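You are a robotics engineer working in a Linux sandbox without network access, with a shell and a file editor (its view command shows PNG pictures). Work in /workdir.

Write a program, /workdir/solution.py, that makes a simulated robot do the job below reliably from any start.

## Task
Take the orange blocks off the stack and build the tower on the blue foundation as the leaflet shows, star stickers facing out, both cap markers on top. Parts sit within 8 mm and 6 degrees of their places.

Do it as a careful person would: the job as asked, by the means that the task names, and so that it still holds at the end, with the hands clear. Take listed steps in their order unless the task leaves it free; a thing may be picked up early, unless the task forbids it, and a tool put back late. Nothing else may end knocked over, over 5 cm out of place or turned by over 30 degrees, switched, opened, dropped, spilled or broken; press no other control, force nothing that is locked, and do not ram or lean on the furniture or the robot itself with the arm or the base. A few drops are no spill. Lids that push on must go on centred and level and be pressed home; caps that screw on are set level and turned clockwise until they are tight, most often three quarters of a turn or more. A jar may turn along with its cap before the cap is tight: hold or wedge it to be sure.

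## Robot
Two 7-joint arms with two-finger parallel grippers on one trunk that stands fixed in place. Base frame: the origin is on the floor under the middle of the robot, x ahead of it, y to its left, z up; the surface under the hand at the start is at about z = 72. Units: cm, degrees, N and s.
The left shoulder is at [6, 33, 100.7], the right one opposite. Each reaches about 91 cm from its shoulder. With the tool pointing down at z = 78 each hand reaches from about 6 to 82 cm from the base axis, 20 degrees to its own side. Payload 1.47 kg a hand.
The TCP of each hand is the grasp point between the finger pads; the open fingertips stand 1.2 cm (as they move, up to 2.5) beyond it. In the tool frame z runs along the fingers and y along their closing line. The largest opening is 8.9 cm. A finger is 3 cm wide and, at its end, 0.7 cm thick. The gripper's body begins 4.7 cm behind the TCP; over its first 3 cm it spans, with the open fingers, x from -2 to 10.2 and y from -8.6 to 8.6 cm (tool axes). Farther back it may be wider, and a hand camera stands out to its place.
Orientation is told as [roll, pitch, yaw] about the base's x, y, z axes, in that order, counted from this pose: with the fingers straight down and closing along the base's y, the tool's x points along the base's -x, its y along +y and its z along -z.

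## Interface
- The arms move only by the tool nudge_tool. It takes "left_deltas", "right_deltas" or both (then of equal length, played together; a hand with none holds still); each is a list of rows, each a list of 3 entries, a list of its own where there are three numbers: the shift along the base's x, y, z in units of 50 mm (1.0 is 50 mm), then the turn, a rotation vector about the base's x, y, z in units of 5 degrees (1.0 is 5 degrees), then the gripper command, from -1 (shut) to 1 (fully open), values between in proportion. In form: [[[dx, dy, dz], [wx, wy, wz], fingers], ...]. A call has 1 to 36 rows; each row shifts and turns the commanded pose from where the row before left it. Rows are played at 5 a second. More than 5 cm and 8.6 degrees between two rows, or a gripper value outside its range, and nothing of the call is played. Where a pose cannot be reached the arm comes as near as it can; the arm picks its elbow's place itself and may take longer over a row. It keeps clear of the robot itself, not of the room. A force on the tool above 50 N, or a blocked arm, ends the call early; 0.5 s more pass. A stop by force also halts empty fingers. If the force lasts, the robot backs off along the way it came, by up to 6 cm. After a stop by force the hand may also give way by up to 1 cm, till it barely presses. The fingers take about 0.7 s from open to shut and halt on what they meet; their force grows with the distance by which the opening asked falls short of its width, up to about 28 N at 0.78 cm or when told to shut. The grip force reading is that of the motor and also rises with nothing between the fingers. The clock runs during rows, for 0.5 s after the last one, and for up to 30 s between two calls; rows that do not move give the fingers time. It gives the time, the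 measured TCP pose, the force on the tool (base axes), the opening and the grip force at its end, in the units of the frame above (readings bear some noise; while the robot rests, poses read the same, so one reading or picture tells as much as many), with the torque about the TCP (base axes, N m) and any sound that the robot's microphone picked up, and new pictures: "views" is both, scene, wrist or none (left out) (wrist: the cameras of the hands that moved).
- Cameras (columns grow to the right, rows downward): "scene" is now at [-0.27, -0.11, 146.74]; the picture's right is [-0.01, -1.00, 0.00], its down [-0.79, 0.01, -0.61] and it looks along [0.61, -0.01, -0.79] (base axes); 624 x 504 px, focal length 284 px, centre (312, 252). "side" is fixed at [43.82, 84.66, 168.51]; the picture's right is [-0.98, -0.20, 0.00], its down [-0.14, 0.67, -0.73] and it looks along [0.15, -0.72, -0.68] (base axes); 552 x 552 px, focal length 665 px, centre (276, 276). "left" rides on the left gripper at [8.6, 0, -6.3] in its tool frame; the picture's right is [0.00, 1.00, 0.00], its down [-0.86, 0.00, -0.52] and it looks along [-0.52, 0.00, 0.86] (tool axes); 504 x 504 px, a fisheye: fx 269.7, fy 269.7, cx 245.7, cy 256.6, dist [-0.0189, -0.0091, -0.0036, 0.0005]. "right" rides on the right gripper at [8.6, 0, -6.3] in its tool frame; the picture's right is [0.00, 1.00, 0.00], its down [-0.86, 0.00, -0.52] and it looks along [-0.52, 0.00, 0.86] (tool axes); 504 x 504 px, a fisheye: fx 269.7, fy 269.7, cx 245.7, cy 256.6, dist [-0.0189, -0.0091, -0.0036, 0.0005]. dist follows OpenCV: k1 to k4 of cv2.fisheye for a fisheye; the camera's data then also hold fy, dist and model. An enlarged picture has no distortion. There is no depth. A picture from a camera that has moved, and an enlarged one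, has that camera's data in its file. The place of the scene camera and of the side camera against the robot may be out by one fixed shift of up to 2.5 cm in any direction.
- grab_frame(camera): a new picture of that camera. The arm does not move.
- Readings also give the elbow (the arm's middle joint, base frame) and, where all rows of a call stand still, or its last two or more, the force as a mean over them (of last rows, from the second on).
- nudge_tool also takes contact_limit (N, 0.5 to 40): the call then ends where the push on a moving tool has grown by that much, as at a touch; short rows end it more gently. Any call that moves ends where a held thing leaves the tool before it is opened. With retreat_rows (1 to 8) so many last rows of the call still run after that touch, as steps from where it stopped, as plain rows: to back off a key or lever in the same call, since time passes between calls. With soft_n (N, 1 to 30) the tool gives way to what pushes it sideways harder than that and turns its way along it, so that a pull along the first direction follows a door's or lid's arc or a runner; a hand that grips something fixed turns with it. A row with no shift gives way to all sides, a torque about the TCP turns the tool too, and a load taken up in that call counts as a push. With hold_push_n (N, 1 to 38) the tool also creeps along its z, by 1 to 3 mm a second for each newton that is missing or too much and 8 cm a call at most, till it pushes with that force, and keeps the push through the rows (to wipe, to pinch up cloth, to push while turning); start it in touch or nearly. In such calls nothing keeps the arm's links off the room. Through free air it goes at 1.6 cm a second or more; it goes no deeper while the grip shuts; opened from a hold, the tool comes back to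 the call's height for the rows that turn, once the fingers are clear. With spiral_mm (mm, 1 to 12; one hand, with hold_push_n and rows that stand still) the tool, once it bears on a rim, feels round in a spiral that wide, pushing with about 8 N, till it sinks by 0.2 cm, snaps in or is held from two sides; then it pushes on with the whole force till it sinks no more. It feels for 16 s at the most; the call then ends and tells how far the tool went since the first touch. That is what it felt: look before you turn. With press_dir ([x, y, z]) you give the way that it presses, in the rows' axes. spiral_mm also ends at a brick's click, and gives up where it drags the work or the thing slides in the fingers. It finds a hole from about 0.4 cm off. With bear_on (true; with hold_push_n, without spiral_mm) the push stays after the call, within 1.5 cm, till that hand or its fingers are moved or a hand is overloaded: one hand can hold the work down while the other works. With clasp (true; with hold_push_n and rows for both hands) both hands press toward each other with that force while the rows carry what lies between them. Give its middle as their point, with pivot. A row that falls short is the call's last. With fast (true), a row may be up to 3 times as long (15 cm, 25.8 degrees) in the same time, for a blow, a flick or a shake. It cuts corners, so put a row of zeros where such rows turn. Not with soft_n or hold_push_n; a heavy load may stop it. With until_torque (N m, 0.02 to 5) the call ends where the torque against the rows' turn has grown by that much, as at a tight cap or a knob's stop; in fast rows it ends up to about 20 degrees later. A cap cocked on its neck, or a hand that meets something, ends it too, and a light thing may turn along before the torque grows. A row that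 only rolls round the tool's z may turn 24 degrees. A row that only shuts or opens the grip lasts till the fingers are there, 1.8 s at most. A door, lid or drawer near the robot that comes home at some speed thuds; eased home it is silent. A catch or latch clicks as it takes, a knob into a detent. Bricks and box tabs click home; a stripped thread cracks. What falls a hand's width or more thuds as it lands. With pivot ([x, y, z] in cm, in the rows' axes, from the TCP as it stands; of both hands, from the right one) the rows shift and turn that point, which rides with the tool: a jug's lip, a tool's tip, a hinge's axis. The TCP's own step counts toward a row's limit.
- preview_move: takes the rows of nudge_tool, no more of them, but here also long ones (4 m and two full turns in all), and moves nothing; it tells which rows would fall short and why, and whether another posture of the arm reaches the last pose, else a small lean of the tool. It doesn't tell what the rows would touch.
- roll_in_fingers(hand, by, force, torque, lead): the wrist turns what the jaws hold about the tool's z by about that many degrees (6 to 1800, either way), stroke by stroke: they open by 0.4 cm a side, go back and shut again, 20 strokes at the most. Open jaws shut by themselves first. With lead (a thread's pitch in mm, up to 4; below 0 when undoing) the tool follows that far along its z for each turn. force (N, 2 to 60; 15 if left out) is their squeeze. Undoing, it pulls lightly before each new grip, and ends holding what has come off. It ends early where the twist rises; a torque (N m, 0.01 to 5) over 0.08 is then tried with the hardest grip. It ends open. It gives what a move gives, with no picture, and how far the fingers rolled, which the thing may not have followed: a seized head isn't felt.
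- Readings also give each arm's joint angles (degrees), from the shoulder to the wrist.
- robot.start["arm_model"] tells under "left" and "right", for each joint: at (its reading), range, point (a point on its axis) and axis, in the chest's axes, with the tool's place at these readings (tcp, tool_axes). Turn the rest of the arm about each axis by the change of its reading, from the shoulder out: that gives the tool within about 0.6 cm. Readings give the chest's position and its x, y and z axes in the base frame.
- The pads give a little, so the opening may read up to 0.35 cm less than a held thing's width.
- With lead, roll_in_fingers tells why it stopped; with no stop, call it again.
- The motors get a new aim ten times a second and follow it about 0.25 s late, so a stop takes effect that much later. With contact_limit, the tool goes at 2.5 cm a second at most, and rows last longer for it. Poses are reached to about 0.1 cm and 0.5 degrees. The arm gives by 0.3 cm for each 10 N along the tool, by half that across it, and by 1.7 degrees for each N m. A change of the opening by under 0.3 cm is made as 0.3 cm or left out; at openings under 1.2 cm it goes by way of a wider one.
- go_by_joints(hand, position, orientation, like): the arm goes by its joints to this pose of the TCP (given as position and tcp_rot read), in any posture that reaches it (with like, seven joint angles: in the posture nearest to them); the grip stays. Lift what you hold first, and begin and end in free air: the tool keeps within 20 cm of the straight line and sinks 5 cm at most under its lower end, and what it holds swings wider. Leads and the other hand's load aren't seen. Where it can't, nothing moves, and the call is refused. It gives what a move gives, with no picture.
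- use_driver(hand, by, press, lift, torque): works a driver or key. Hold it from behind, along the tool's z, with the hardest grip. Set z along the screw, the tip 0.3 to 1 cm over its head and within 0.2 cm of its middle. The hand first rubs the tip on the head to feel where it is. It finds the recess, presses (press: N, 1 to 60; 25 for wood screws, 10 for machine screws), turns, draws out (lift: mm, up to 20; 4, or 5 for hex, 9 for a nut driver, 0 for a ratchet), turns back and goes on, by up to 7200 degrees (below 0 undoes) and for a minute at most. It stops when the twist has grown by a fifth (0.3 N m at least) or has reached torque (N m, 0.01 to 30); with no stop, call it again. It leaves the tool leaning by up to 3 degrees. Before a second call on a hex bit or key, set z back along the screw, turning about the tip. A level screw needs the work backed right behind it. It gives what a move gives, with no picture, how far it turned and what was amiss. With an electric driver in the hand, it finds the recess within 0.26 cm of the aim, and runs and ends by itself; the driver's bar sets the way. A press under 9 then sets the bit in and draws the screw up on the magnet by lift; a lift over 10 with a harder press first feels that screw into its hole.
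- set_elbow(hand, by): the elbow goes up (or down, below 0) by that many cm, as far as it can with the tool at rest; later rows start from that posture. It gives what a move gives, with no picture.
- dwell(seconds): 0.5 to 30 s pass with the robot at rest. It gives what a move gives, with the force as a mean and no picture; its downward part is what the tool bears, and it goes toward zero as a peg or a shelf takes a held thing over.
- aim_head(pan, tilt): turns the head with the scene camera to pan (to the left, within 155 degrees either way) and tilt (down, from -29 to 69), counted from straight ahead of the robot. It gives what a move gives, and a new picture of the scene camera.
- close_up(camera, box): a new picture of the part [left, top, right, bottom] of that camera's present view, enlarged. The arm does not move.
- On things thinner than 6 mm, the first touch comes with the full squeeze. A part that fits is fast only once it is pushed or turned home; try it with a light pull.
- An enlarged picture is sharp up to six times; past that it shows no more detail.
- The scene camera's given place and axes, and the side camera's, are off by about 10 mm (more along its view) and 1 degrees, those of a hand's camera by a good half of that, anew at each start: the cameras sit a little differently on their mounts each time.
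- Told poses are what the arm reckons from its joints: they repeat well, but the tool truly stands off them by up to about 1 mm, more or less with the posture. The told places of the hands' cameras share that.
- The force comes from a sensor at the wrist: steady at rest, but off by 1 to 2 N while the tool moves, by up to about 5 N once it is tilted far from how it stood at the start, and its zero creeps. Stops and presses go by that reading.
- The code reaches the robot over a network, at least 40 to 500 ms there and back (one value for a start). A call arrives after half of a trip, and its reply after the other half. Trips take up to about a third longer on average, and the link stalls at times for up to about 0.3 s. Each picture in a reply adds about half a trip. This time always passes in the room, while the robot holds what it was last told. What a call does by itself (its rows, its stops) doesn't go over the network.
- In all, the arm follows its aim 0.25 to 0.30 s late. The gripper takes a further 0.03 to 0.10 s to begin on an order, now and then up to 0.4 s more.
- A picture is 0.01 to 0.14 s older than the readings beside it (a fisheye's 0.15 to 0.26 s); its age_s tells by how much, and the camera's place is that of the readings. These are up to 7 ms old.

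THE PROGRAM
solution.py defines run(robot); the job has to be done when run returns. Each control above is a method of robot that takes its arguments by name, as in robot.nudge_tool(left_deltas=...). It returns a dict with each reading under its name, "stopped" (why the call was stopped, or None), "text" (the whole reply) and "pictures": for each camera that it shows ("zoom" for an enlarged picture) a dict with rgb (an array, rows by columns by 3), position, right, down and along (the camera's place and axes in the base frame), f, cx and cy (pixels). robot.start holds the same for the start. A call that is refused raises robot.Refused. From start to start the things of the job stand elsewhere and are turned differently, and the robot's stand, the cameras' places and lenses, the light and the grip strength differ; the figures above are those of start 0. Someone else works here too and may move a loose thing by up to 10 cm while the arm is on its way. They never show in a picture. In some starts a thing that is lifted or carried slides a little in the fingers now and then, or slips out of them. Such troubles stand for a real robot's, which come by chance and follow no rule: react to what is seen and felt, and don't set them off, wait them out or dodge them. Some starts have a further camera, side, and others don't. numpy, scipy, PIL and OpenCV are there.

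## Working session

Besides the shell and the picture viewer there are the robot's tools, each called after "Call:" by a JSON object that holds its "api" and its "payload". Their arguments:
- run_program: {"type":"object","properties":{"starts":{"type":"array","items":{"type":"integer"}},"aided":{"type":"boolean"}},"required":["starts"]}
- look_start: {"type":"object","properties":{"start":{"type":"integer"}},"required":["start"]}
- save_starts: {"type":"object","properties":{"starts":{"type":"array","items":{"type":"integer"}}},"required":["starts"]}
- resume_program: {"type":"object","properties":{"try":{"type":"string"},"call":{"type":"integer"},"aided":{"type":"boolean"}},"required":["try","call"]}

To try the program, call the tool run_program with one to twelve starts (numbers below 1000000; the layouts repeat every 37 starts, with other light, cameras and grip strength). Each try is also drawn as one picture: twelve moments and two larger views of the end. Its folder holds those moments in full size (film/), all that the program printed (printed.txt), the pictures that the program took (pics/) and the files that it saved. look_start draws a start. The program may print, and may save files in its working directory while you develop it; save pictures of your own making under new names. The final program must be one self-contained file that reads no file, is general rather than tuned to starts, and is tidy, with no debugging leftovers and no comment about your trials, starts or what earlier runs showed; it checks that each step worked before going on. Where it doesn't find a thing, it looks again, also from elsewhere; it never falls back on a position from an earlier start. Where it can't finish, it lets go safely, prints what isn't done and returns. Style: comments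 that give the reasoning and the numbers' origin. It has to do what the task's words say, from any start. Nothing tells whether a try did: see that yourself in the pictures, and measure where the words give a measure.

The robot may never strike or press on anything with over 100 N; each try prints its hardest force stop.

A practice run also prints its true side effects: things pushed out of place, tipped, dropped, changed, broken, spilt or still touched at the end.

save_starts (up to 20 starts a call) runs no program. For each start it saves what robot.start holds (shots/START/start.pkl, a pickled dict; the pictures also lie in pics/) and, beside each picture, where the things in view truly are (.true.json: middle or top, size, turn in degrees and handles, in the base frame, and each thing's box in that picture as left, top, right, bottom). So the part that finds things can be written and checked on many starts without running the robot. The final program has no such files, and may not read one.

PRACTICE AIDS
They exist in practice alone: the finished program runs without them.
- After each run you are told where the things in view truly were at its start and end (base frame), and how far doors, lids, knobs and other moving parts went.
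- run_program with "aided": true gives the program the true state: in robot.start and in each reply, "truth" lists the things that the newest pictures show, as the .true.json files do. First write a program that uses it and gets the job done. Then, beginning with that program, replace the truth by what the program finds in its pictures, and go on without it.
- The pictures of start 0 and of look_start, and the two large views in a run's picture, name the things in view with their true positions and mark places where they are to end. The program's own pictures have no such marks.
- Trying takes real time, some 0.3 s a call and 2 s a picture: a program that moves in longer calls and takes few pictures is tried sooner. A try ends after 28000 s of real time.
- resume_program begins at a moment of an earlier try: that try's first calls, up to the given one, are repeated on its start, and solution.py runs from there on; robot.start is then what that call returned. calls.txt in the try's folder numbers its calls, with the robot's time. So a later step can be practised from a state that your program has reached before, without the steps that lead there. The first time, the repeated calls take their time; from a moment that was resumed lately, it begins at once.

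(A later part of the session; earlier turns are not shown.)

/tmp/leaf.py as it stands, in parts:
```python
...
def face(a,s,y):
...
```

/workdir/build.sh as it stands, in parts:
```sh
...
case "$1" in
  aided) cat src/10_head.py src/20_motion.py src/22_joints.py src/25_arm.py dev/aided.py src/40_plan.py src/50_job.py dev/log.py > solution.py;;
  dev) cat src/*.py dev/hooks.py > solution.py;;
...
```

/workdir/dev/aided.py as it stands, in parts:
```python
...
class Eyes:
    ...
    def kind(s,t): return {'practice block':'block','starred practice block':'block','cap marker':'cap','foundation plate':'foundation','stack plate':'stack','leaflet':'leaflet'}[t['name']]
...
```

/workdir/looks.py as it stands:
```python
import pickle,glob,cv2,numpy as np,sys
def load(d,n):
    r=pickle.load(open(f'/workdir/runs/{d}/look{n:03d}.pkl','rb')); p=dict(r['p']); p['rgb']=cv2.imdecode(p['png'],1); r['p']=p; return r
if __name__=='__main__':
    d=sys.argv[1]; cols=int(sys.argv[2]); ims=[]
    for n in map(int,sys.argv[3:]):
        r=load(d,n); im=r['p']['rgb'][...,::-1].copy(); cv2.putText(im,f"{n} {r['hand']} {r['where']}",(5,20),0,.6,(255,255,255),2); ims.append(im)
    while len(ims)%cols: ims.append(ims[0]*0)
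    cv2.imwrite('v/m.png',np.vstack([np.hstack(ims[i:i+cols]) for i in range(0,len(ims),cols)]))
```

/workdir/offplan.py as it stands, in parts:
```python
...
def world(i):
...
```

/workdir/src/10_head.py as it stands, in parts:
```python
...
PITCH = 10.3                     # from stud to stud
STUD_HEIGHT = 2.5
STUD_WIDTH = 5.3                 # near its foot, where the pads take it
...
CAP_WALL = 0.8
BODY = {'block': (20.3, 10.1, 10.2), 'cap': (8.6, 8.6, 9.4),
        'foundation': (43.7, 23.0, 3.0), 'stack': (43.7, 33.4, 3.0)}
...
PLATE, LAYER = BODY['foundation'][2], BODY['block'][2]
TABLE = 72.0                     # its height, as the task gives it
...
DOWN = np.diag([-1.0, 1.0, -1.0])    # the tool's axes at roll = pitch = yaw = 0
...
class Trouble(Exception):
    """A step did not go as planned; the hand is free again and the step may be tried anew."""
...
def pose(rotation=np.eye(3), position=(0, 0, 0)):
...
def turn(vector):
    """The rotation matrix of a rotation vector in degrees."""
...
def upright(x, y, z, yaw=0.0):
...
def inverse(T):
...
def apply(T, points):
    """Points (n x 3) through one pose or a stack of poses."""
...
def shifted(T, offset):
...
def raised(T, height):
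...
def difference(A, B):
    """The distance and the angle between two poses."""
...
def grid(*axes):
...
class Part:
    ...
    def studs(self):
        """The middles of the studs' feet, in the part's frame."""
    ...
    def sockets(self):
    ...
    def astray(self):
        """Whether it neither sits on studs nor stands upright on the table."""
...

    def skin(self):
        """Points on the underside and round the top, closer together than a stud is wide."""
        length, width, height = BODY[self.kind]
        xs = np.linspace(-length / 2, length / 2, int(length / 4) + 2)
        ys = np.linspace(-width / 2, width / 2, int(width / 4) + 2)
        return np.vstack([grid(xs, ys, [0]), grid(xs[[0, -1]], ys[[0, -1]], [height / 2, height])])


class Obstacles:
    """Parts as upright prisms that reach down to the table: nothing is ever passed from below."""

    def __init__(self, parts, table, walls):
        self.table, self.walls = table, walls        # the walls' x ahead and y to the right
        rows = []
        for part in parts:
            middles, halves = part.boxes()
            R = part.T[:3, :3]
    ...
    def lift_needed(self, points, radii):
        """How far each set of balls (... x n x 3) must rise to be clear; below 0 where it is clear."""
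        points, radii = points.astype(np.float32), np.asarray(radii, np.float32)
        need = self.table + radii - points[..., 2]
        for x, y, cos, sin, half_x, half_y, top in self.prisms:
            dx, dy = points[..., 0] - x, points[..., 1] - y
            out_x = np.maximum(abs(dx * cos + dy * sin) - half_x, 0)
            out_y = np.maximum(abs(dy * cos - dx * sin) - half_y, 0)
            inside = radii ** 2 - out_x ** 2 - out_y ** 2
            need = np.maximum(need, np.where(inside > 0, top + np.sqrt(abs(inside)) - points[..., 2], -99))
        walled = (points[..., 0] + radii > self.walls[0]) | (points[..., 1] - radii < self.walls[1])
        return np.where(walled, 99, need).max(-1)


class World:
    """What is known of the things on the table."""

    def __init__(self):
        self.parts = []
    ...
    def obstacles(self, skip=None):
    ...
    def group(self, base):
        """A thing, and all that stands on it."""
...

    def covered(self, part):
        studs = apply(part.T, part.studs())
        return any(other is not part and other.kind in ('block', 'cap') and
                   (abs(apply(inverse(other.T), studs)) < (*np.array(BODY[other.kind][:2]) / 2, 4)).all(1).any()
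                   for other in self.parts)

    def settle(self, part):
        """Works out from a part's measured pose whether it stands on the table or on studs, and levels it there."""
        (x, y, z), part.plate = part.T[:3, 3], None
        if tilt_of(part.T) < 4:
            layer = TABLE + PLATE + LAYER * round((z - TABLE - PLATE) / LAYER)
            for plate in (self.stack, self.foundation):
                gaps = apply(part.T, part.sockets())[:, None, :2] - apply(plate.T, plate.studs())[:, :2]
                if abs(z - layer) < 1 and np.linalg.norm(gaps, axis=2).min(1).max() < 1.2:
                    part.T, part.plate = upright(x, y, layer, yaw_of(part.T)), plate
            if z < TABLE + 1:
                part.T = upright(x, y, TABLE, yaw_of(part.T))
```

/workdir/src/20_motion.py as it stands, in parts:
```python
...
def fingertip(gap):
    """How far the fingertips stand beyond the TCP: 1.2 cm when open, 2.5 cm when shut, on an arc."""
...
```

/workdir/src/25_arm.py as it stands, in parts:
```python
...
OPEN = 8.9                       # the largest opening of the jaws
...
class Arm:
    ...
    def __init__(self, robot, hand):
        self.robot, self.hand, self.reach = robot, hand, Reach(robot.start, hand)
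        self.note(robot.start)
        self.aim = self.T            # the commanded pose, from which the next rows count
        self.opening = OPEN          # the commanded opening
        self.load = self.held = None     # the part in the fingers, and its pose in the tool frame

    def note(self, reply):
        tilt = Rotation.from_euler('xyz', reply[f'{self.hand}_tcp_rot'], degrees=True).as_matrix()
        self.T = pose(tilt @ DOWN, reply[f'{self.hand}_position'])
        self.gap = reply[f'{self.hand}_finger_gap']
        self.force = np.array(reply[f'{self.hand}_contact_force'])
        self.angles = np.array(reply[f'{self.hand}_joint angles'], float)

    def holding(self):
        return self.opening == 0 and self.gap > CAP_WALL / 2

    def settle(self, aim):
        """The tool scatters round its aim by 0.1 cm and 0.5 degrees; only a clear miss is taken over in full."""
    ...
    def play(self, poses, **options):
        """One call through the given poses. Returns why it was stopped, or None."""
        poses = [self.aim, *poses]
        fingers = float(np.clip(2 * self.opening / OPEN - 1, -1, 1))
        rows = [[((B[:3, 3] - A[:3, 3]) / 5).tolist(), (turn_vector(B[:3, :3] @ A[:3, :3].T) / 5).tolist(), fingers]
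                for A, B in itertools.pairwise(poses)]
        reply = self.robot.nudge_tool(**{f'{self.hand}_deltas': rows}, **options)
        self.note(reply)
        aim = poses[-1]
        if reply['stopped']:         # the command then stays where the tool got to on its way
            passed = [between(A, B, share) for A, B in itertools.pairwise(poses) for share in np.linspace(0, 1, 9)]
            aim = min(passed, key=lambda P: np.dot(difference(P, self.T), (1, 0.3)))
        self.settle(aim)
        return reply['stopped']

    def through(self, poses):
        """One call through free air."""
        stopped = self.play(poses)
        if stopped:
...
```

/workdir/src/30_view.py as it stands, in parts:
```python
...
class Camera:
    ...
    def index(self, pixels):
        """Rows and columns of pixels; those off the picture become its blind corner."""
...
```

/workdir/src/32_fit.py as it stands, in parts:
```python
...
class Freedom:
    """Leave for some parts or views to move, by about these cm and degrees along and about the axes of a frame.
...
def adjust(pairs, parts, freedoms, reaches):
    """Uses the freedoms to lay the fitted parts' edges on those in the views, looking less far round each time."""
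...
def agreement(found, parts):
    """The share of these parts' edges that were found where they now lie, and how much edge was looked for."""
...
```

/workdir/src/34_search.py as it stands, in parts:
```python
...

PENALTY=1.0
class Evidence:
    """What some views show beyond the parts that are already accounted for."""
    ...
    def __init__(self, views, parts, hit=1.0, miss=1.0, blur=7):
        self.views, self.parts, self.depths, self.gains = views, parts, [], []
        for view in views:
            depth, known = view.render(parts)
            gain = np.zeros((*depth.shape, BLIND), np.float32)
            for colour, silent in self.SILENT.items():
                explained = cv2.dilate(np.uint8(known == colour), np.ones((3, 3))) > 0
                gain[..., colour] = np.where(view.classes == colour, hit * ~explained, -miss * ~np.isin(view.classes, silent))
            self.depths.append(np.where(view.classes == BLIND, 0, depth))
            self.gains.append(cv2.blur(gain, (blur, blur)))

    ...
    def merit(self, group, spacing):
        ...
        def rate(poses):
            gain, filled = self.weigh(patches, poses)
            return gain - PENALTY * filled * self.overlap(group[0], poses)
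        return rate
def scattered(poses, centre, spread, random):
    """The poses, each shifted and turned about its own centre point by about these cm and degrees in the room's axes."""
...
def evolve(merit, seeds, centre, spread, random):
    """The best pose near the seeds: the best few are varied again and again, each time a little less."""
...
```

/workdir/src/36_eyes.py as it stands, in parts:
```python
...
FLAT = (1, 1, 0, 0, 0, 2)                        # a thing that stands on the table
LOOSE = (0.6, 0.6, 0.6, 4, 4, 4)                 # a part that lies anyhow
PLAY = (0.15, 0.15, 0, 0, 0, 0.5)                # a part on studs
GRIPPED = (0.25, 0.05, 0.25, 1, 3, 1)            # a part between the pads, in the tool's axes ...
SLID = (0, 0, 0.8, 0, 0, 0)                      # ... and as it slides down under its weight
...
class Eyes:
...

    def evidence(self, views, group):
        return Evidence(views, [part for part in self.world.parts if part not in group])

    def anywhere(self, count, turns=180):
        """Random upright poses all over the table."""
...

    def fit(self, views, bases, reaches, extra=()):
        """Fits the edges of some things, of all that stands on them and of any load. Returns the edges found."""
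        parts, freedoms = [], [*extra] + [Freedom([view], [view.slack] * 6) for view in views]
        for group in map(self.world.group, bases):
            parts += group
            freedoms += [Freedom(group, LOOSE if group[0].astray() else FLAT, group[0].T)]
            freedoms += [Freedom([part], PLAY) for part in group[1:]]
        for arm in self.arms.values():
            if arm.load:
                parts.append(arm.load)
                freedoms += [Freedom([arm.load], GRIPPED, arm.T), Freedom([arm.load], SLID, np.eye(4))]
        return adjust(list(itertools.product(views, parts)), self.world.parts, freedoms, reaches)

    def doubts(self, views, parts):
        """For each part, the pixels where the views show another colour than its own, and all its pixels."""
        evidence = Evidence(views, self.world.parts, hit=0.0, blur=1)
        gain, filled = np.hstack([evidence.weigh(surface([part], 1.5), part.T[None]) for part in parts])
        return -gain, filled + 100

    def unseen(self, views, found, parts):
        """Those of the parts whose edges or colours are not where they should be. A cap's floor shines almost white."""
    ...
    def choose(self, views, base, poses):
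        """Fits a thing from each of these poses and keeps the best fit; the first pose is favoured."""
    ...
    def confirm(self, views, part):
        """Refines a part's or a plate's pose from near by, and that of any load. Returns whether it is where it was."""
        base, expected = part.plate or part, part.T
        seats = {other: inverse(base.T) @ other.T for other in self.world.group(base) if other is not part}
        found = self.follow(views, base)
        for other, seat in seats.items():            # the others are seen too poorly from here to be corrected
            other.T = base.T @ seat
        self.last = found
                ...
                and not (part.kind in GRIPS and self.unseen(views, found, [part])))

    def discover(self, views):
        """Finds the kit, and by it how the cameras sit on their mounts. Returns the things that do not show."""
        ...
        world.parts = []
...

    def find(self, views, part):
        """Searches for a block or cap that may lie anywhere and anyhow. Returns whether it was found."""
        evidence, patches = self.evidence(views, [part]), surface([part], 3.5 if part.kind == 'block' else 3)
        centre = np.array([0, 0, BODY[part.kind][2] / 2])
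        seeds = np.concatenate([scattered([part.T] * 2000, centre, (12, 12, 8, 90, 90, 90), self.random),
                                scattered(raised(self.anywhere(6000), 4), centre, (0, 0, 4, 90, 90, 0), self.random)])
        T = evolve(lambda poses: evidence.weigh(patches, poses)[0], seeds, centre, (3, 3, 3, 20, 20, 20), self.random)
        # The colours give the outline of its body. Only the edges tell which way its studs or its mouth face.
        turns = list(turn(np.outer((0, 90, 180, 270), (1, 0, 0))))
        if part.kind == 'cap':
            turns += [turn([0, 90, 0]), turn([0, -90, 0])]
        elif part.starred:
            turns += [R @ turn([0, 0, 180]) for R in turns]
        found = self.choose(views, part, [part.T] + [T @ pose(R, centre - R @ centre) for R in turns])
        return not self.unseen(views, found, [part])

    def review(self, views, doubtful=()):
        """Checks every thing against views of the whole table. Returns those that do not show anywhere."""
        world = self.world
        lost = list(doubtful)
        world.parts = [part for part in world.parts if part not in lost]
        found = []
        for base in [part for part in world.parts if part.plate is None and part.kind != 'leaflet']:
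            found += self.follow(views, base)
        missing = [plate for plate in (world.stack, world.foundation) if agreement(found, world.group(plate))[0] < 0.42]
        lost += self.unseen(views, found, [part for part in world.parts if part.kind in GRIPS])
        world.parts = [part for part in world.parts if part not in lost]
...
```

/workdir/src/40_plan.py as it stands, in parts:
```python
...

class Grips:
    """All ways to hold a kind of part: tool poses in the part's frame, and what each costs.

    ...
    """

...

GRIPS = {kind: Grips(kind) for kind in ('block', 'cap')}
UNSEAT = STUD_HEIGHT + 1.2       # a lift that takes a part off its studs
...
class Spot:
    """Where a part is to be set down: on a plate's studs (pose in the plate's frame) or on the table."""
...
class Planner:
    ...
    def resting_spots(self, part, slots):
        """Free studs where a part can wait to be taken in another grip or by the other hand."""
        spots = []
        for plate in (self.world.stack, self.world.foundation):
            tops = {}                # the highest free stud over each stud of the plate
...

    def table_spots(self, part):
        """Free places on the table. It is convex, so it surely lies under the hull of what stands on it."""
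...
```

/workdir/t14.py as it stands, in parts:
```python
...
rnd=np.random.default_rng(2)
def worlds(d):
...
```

```bash
cd /workdir && python3 - <<'EOF'
def sub(f,a,b,n=1):
    s=open(f).read(); assert s.count(a)>=1,(f,a); open(f,'w').write(s.replace(a,b) if n==0 else s.replace(a,b,n))
sub('src/34_search.py','PENALTY=1.0\n','')
sub('src/34_search.py','gain - PENALTY * filled','gain - filled')
sub('src/34_search.py','''                explained = cv2.dilate(np.uint8(known == colour), np.ones((3, 3))) > 0
''','''                explained = cv2.dilate(np.uint8((known == colour) | leaflet), np.ones((3, 3))) > 0
''')
sub('src/34_search.py','''            gain = np.zeros((*depth.shape''','''            leaflet = np.isfinite(depth) & (known == COLOUR['leaflet'])      # its print has all the colours
            gain = np.zeros((*depth.shape''')
sub('src/34_search.py','blur=7)','blur=9)')
# seats move to the world
s=open('src/40_plan.py').read()
a=s.index('        spots = []\n        for plate in (self.world.stack'); b=s.index('    def table_spots')
s=s[:a]+'''        # Never on a place that the leaflet keeps for a part to come.
        taken = [part.T] + [self.world.foundation.T @ slot.T for slot in slots]
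        return [Spot(plate, T) for plate, T in self.world.seats(part)
                if min(difference(plate.T @ T, other)[0] for other in taken) > 1]

'''+s[b:]
open('src/40_plan.py','w').write(s)
sub('src/10_head.py','''    def settle(self, part):''','''    def seats(self, part):
        """All poses in which free studs would take a part, each as a plate and the pose in its frame."""
        for plate in (self.stack, self.foundation):
            tops = {}                # the highest stud over each stud of the plate
            for other in self.group(plate):
                if other is not part:
                    relative, blocked = inverse(plate.T) @ other.T, other.kind == 'cap'
                    for x, y, z in apply(relative, other.sockets() if blocked else other.studs()):
                        key = (round(2 * x / PITCH), round(2 * y / PITCH))
                        tops[key] = max(tops.get(key, 0), np.inf if blocked else PLATE + LAYER * round((z - PLATE) / LAYER))
            for a, b in itertools.combinations(tops, 2) if part.kind == 'block' else zip(tops, tops):
                if tops[a] == tops[b] < np.inf and abs(a[0] - b[0]) + abs(a[1] - b[1]) <= 2:
                    for yaw in range(90 * (a[0] == b[0]), 450, 180 if part.kind == 'block' else 90)[:4 // len(part.sockets())]:
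                        yield plate, upright((a[0] + b[0]) * PITCH / 4, (a[1] + b[1]) * PITCH / 4, tops[a], yaw)

    def settle(self, part):''')
sub('src/10_head.py','''                    for yaw in range(90 * (a[0] == b[0]), 450, 180 if part.kind == 'block' else 90)[:4 // len(part.sockets())]:
''','''                    for yaw in (0, 90, 180, 270) if a == b else (90, 270) if a[0] == b[0] else (0, 180):
''')
s=open('src/36_eyes.py').read()
a=s.index('    def find('); b=s.index('    def review(')
s=s[:a]+'''    def find(self, views, part):
        """Searches for a block or cap that may lie anyhow, ever farther from where it was. Returns whether it shows."""
        merit = Evidence(views, [other for other in self.world.parts if other is not part]).merit([part], 2.3)
        centre = np.array([0, 0, BODY[part.kind][2] / 2])
        # The colours give the outline of its body. Only the edges tell which way its studs or its mouth face.
        turns = list(turn(np.outer((0, 90, 180, 270), (1, 0, 0))))
        if part.kind == 'cap':
            turns += [turn([0, 90, 0]), turn([0, -90, 0])]
        elif part.starred:
            turns += [R @ turn([0, 0, 180]) for R in turns]
        seats = np.array([plate.T @ T for plate, T in self.world.seats(part)])
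        last, guesses = part.T, [seats[merit(seats).argmax()]]
        for spread in (8, 15, 25, 45):
            seeds = scattered([last] * 4000, centre, (spread, spread, 0, 90, 90, 90), self.random)
            seeds[:, 2, 3] += self.random.uniform(TABLE + 4, max(last[2, 3] + 15, TABLE + 15), 4000) - apply(seeds, [centre])[:, 0, 2]
            T = evolve(merit, seeds, centre, (3, 3, 3, 20, 20, 20), self.random)
            found = self.choose(views, part, [part.T] + guesses + [T @ pose(R, centre - R @ centre) for R in turns])
            guesses = []
            if agreement(found, [part])[0] > 0.65 and not self.unseen(views, found, [part]):
                return True
        return not self.unseen(views, found, [part])

'''+s[b:]
s=s.replace('''    def evidence(self, views, group):
        return Evidence(views, [part for part in self.world.parts if part not in group])

''','')
s=s.replace("lost += self.unseen(views, found, [part for part in world.parts if part.kind in GRIPS])","lost += self.unseen(views, found, [part for part in world.parts if part.kind in GRIPS and not world.covered(part)])")
open('src/36_eyes.py','w').write(s)
EOF
cat > t14b.py <<'EOF'
from t14 import *
for d in sys.argv[1:]:
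    for E,views in worlds(d):
        w=E.world; out=[]
        for part in [p for p in w.parts if p.kind in GRIPS and not w.covered(p)][1::2]:
            keep=[(p,dict(vars(p))) for p in w.parts+views]; T0=part.T; c0=centre(part); t=time.time()
            part.plate=None; part.T=shifted(part.T@upright(0,0,0,rnd.normal()*20),(*rnd.normal(size=2)*8,6)); ok=E.find(views,part); w.settle(part)
            e=np.linalg.norm(centre(part)-c0); a=np.degrees(np.arccos(min(1,T0[:3,2]@part.T[:3,2]))); m=sorted(E.merits)
            out.append(f"{part.kind[0]}{'*'*part.starred}{'' if ok else '?'} {e:.1f}/{a:.0f} ({m[-1]:.2f} {m[-2]:.2f}) {time.time()-t:.0f}s;"+(' FLIP' if part.starred and T0[:3,1]@part.T[:3,1]<0 else ''))
            for p,v in keep: vars(p).update(v)
        print(d,*out,flush=True)
EOF
export OMP_NUM_THREADS=1; (python3 t14b.py 015_start68 015_start41 > v/a.txt 2>&1 &  python3 t14b.py 013_start13 015_start50 > v/b.txt 2>&1; wait); cat v/a.txt v/b.txt
```

```text
015_start68 b* 0.1/0 (0.84 0.84) 10s; b 0.1/0 (0.73 0.00) 7s; b 0.1/0 (0.83 0.83) 7s; c 0.2/0 (0.41 0.33) 7s;
found [44.    9.5  78.64] [44.0, 9.4, 78.5] 175
015_start68 b 0.3/0 (0.86 0.57) 7s; b 0.1/0 (0.84 0.25) 7s; b* 0.1/0 (0.86 0.86) 10s; c 0.3/0 (0.35 0.27) 8s;
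015_start41 b* 0.2/0 (0.94 0.94) 9s; b 0.0/0 (0.83 0.00) 6s; b 0.1/0 (0.94 0.93) 6s; c 0.1/0 (0.71 0.62) 6s;
found [ 74.39 -43.49  76.7 ] [74.7, -43.6, 76.7] 0
015_start41 b* 0.1/0 (0.87 0.19) 9s; c 0.1/0 (0.85 0.79) 7s;
015_start41 c 0.3/0 (0.64 0.61) 7s;
013_start13 b* 0.4/0 (0.91 0.91) 8s; b 0.1/0 (0.74 0.00) 5s; b 0.0/0 (0.73 0.73) 5s; c 0.1/0 (0.54 0.49) 5s;
found [73.77 18.69 92.74] [73.9, 18.7, 92.8] 16
013_start13 b 0.0/0 (0.86 0.71) 6s; b 0.1/0 (0.87 0.86) 6s; b* 0.6/0 (0.75 0.75) 8s; c 0.3/0 (0.51 0.48) 6s;
015_start50 b* 0.1/0 (0.93 0.93) 10s; b 0.1/0 (0.82 0.00) 7s; b 0.2/0 (0.87 0.86) 7s; c 0.1/0 (0.79 0.75) 7s;
015_start50 b 0.1/0 (0.69 0.68) 6s; b 0.0/0 (0.86 0.86) 6s; b 0.0/0 (0.87 0.78) 6s; b* 0.3/0 (0.93 0.92) 9s; c 0.0/0 (0.67 0.60) 7s;
015_start50 c 0.0/0 (0.58 0.58) 7s;
```

```bash
cd /workdir
python3 - <<'EOF'
def sub(f,a,b,n=1):
    s=open(f).read(); assert s.count(a)>=1,(f,a); open(f,'w').write(s.replace(a,b) if n==0 else s.replace(a,b,n))
# ---- world
s=open('src/10_head.py').read()
a=s.index('    def covered('); b=s.index('    def seats(')
s=s[:a]+'''    def covered(self, part):
        """Whether something lies on a part that stands upright."""
        return not part.astray() and not self.obstacles(part).leave_room(part, raised(part.T, BODY[part.kind][2]))

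'''+s[b:]
s=s.replace('''        return np.where(walled, 99, need).max(-1)
''','''        return np.where(walled, 99, need).max(-1)

    def leave_room(self, part, T):
        """Whether an upright part could stand at a pose with nothing but studs in its way."""
        underside = part.skin()[part.skin()[:, 2] == 0]
        return self.lift_needed(apply(T, underside - 0.8 * np.sign(underside) + (0, 0, STUD_HEIGHT + 0.5)), 0.05) < 0
''')
a=s.index('    def skin('); b=s.index('class Obstacles')
s=s[:a]+'''    def skin(self):
        """Points on the body's faces, closer together than a stud is wide, and on the studs' tops."""
        size = np.array(BODY[self.kind])
        points = grid(*(np.linspace(-0.5, 0.5, int(length / 4.5) + 2) for length in size))
        return np.vstack([(points[abs(points).max(1) == 0.5] + (0, 0, 0.5)) * size, self.studs() + (0, 0, STUD_HEIGHT)])


'''+s[b:]
open('src/10_head.py','w').write(s)
# ---- arm
sub('src/25_arm.py','''    def holding(self):
        return self.opening == 0 and self.gap > CAP_WALL / 2

''','')
sub('src/25_arm.py','''        self.angles = np.array(reply[f'{self.hand}_joint angles'], float)
''','''        self.angles = np.array(reply[f'{self.hand}_joint angles'], float)
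        if self.load:
            self.load.T = self.T @ self.held
''')
sub('src/25_arm.py','''        self.note(robot.start)
        self.aim = self.T            # the commanded pose, from which the next rows count
        self.opening = OPEN          # the commanded opening
        self.load = self.held = None     # the part in the fingers, and its pose in the tool frame
''','''        self.load = self.held = None     # the part in the fingers, and its pose in the tool frame
        self.note(robot.start)
        self.aim = self.T            # the commanded pose, from which the next rows count
        self.opening = OPEN          # the commanded opening
''')
sub('src/25_arm.py','''        self.settle(aim)
        return reply['stopped']
''','''        self.settle(aim)
        if self.load and (self.gap < CAP_WALL / 2 or 'left the tool' in (reply['stopped'] or '')):
            kind, self.load = self.load.kind, None
            raise Trouble(f'a {kind} slipped out of the {self.hand} hand')
        return reply['stopped']
''')
sub('src/25_arm.py','''        self.force = np.array(reply[f'{self.hand}_contact_force'])
''','')
# ---- eyes
s=open('src/36_eyes.py').read()
a=s.index('    def fit('); b=s.index('    def doubts(')
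s=s[:a]+'''    def fit(self, views, bases, reaches, extra=()):
        """Fits the edges of some things and of all that stands on them. Returns the edges found."""
        parts, freedoms = [], [*extra] + [Freedom([view], [view.slack] * 6) for view in views]
        tools = {arm.load: arm.T for arm in self.arms.values()}
        for base in bases:
            group = self.world.group(base)
            parts += group
            if base in tools:
                freedoms += [Freedom(group, GRIPPED, tools[base]), Freedom(group, SLID, np.eye(4))]
            else:
                freedoms += [Freedom(group, LOOSE if base.astray() else FLAT, base.T)]
                freedoms += [Freedom([part], PLAY) for part in group[1:]]
        return adjust(list(itertools.product(views, parts)), self.world.parts, freedoms, reaches)

'''+s[b:]
s=s.replace("Refines a part's or a plate's pose from near by, and that of any load. Returns","Refines a part's or a plate's pose from near by. Returns")
s=s.replace('''    def discover(''','''    def check_grip(self, views, arm):
        """Measures how the load sits in the fingers, where it may have slid down. Returns whether it shows there."""
        part = arm.load
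        found = self.last = self.choose(views, part, [part.T, raised(part.T, -1.5)])
        shows = not self.unseen(views, found, [part])
        arm.held = inverse(arm.T) @ part.T if shows else arm.held
        return shows

    def discover(''')
open('src/36_eyes.py','w').write(s)
EOF
python3 - <<'EOF'
import re
s=open('/workdir/src/40_plan.py').read()
def rep(a,b):
    global s
    assert a in s,a
    s=s.replace(a,b,1)
a=s.index('class Grips:'); b=s.index('HOVER =')
s=s[:a]+'''UNSEAT = STUD_HEIGHT + 1.2       # a lift that takes a part off its studs, or the fingers off a part
# A way to hold a part. T and off are tool poses in the part's frame: at the grip, and where the fingers come from.
GRIP = np.dtype([('T', float, (4, 4)), ('off', float, (4, 4)), ('width', float), ('opening', float), ('cost', float)])


def grips_on(places, leans, width, opening):
    """Grips at some places (poses whose z points out of the part, x along the closing line), from both sides.

    The hand may lean about the closing line to reach further. The fingers' lowest corner goes to the place:
    a stud tapers, so a leaning pad bears on it with that corner alone.
    """
    grips = []
    for place, side, lean in itertools.product(places, (0, 180), leans):
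        R = turn([lean, 0, 0]) @ turn([0, 0, -90]) @ DOWN
        T = upright(0, 0, 0, side) @ pose(R, -R @ (-1.5 * np.sign(lean), 0, fingertip(width)))
        # Leaning toward the camera's side brings it near to things, and steep leans leave the pads little hold.
        cost = 2 - lean / 5 if lean < 0 else (lean > 0) * 1.5 + lean / 12 + (lean > 50) * 6
        grips.append((place @ T, place @ raised(T, UNSEAT), width, opening, cost))
    return np.array(grips, GRIP)


# The jaws close along a block's length, so that its weight does not turn it between the pads.
GRIPS = {
    'block': grips_on([upright(x, 0, LAYER + 0.35) for x in (-PITCH / 2, PITCH / 2)],       # 0.35 cm over its top
                      (-20, -10, 0, 12, 20, 30, 40, 50, 60), STUD_WIDTH, 7.4),
    'cap': grips_on([upright(0, 0, 0, yaw) @ upright((BODY['cap'][0] - CAP_WALL) / 2, 0, BODY['cap'][2] - 2.8)
                     for yaw in (0, 90, 180, 270)], (-20, -10, 0, 10, 20, 30, 40), CAP_WALL, 3.4)}
'''+s[b:]
open('/workdir/v/40_new.py','w').write(s)
EOF
python3 - <<'EOF'
exec(open('/workdir/vt.py').read())
G=GRIPS['cap']
for k in range(7):
    T=G.T[k]; ft=fingertip(.8); P=apply(T,[(-1.5,0,ft),(1.5,0,ft),(0,0,0)]); 
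    # where the finger's side edges cross the rim plane
    z=T[:3,2]; cross=[p+z*(9.4-p[2])/z[2] for p in P[:2]]
    print(k,'corners',P[0,1:].round(2),P[1,1:].round(2),'tcp',P[2,1:].round(2),'at rim y',np.round([c[1] for c in cross],2))
EOF
```

```text
0 corners [-2.06  7.29] [0.76 6.26] tcp [0.2 9.1] at rim y [-1.29  1.91]
1 corners [-1.81  6.92] [1.15 6.4 ] tcp [0.1 9.1] at rim y [-1.37  1.68]
2 corners [-1.5   6.63] [1.5  6.63] tcp [0.  9.1] at rim y [-1.5  1.5]
3 corners [-1.15  6.4 ] [1.81 6.92] tcp [-0.1  9.1] at rim y [-1.68  1.37]
4 corners [-0.76  6.26] [2.06 7.29] tcp [-0.2  9.1] at rim y [-1.91  1.29]
5 corners [-0.36  6.21] [2.24 7.71] tcp [-0.3  9.1] at rim y [-2.21  1.26]
6 corners [0.04 6.24] [2.34 8.17] tcp [-0.4  9.1] at rim y [-2.61  1.31]
```

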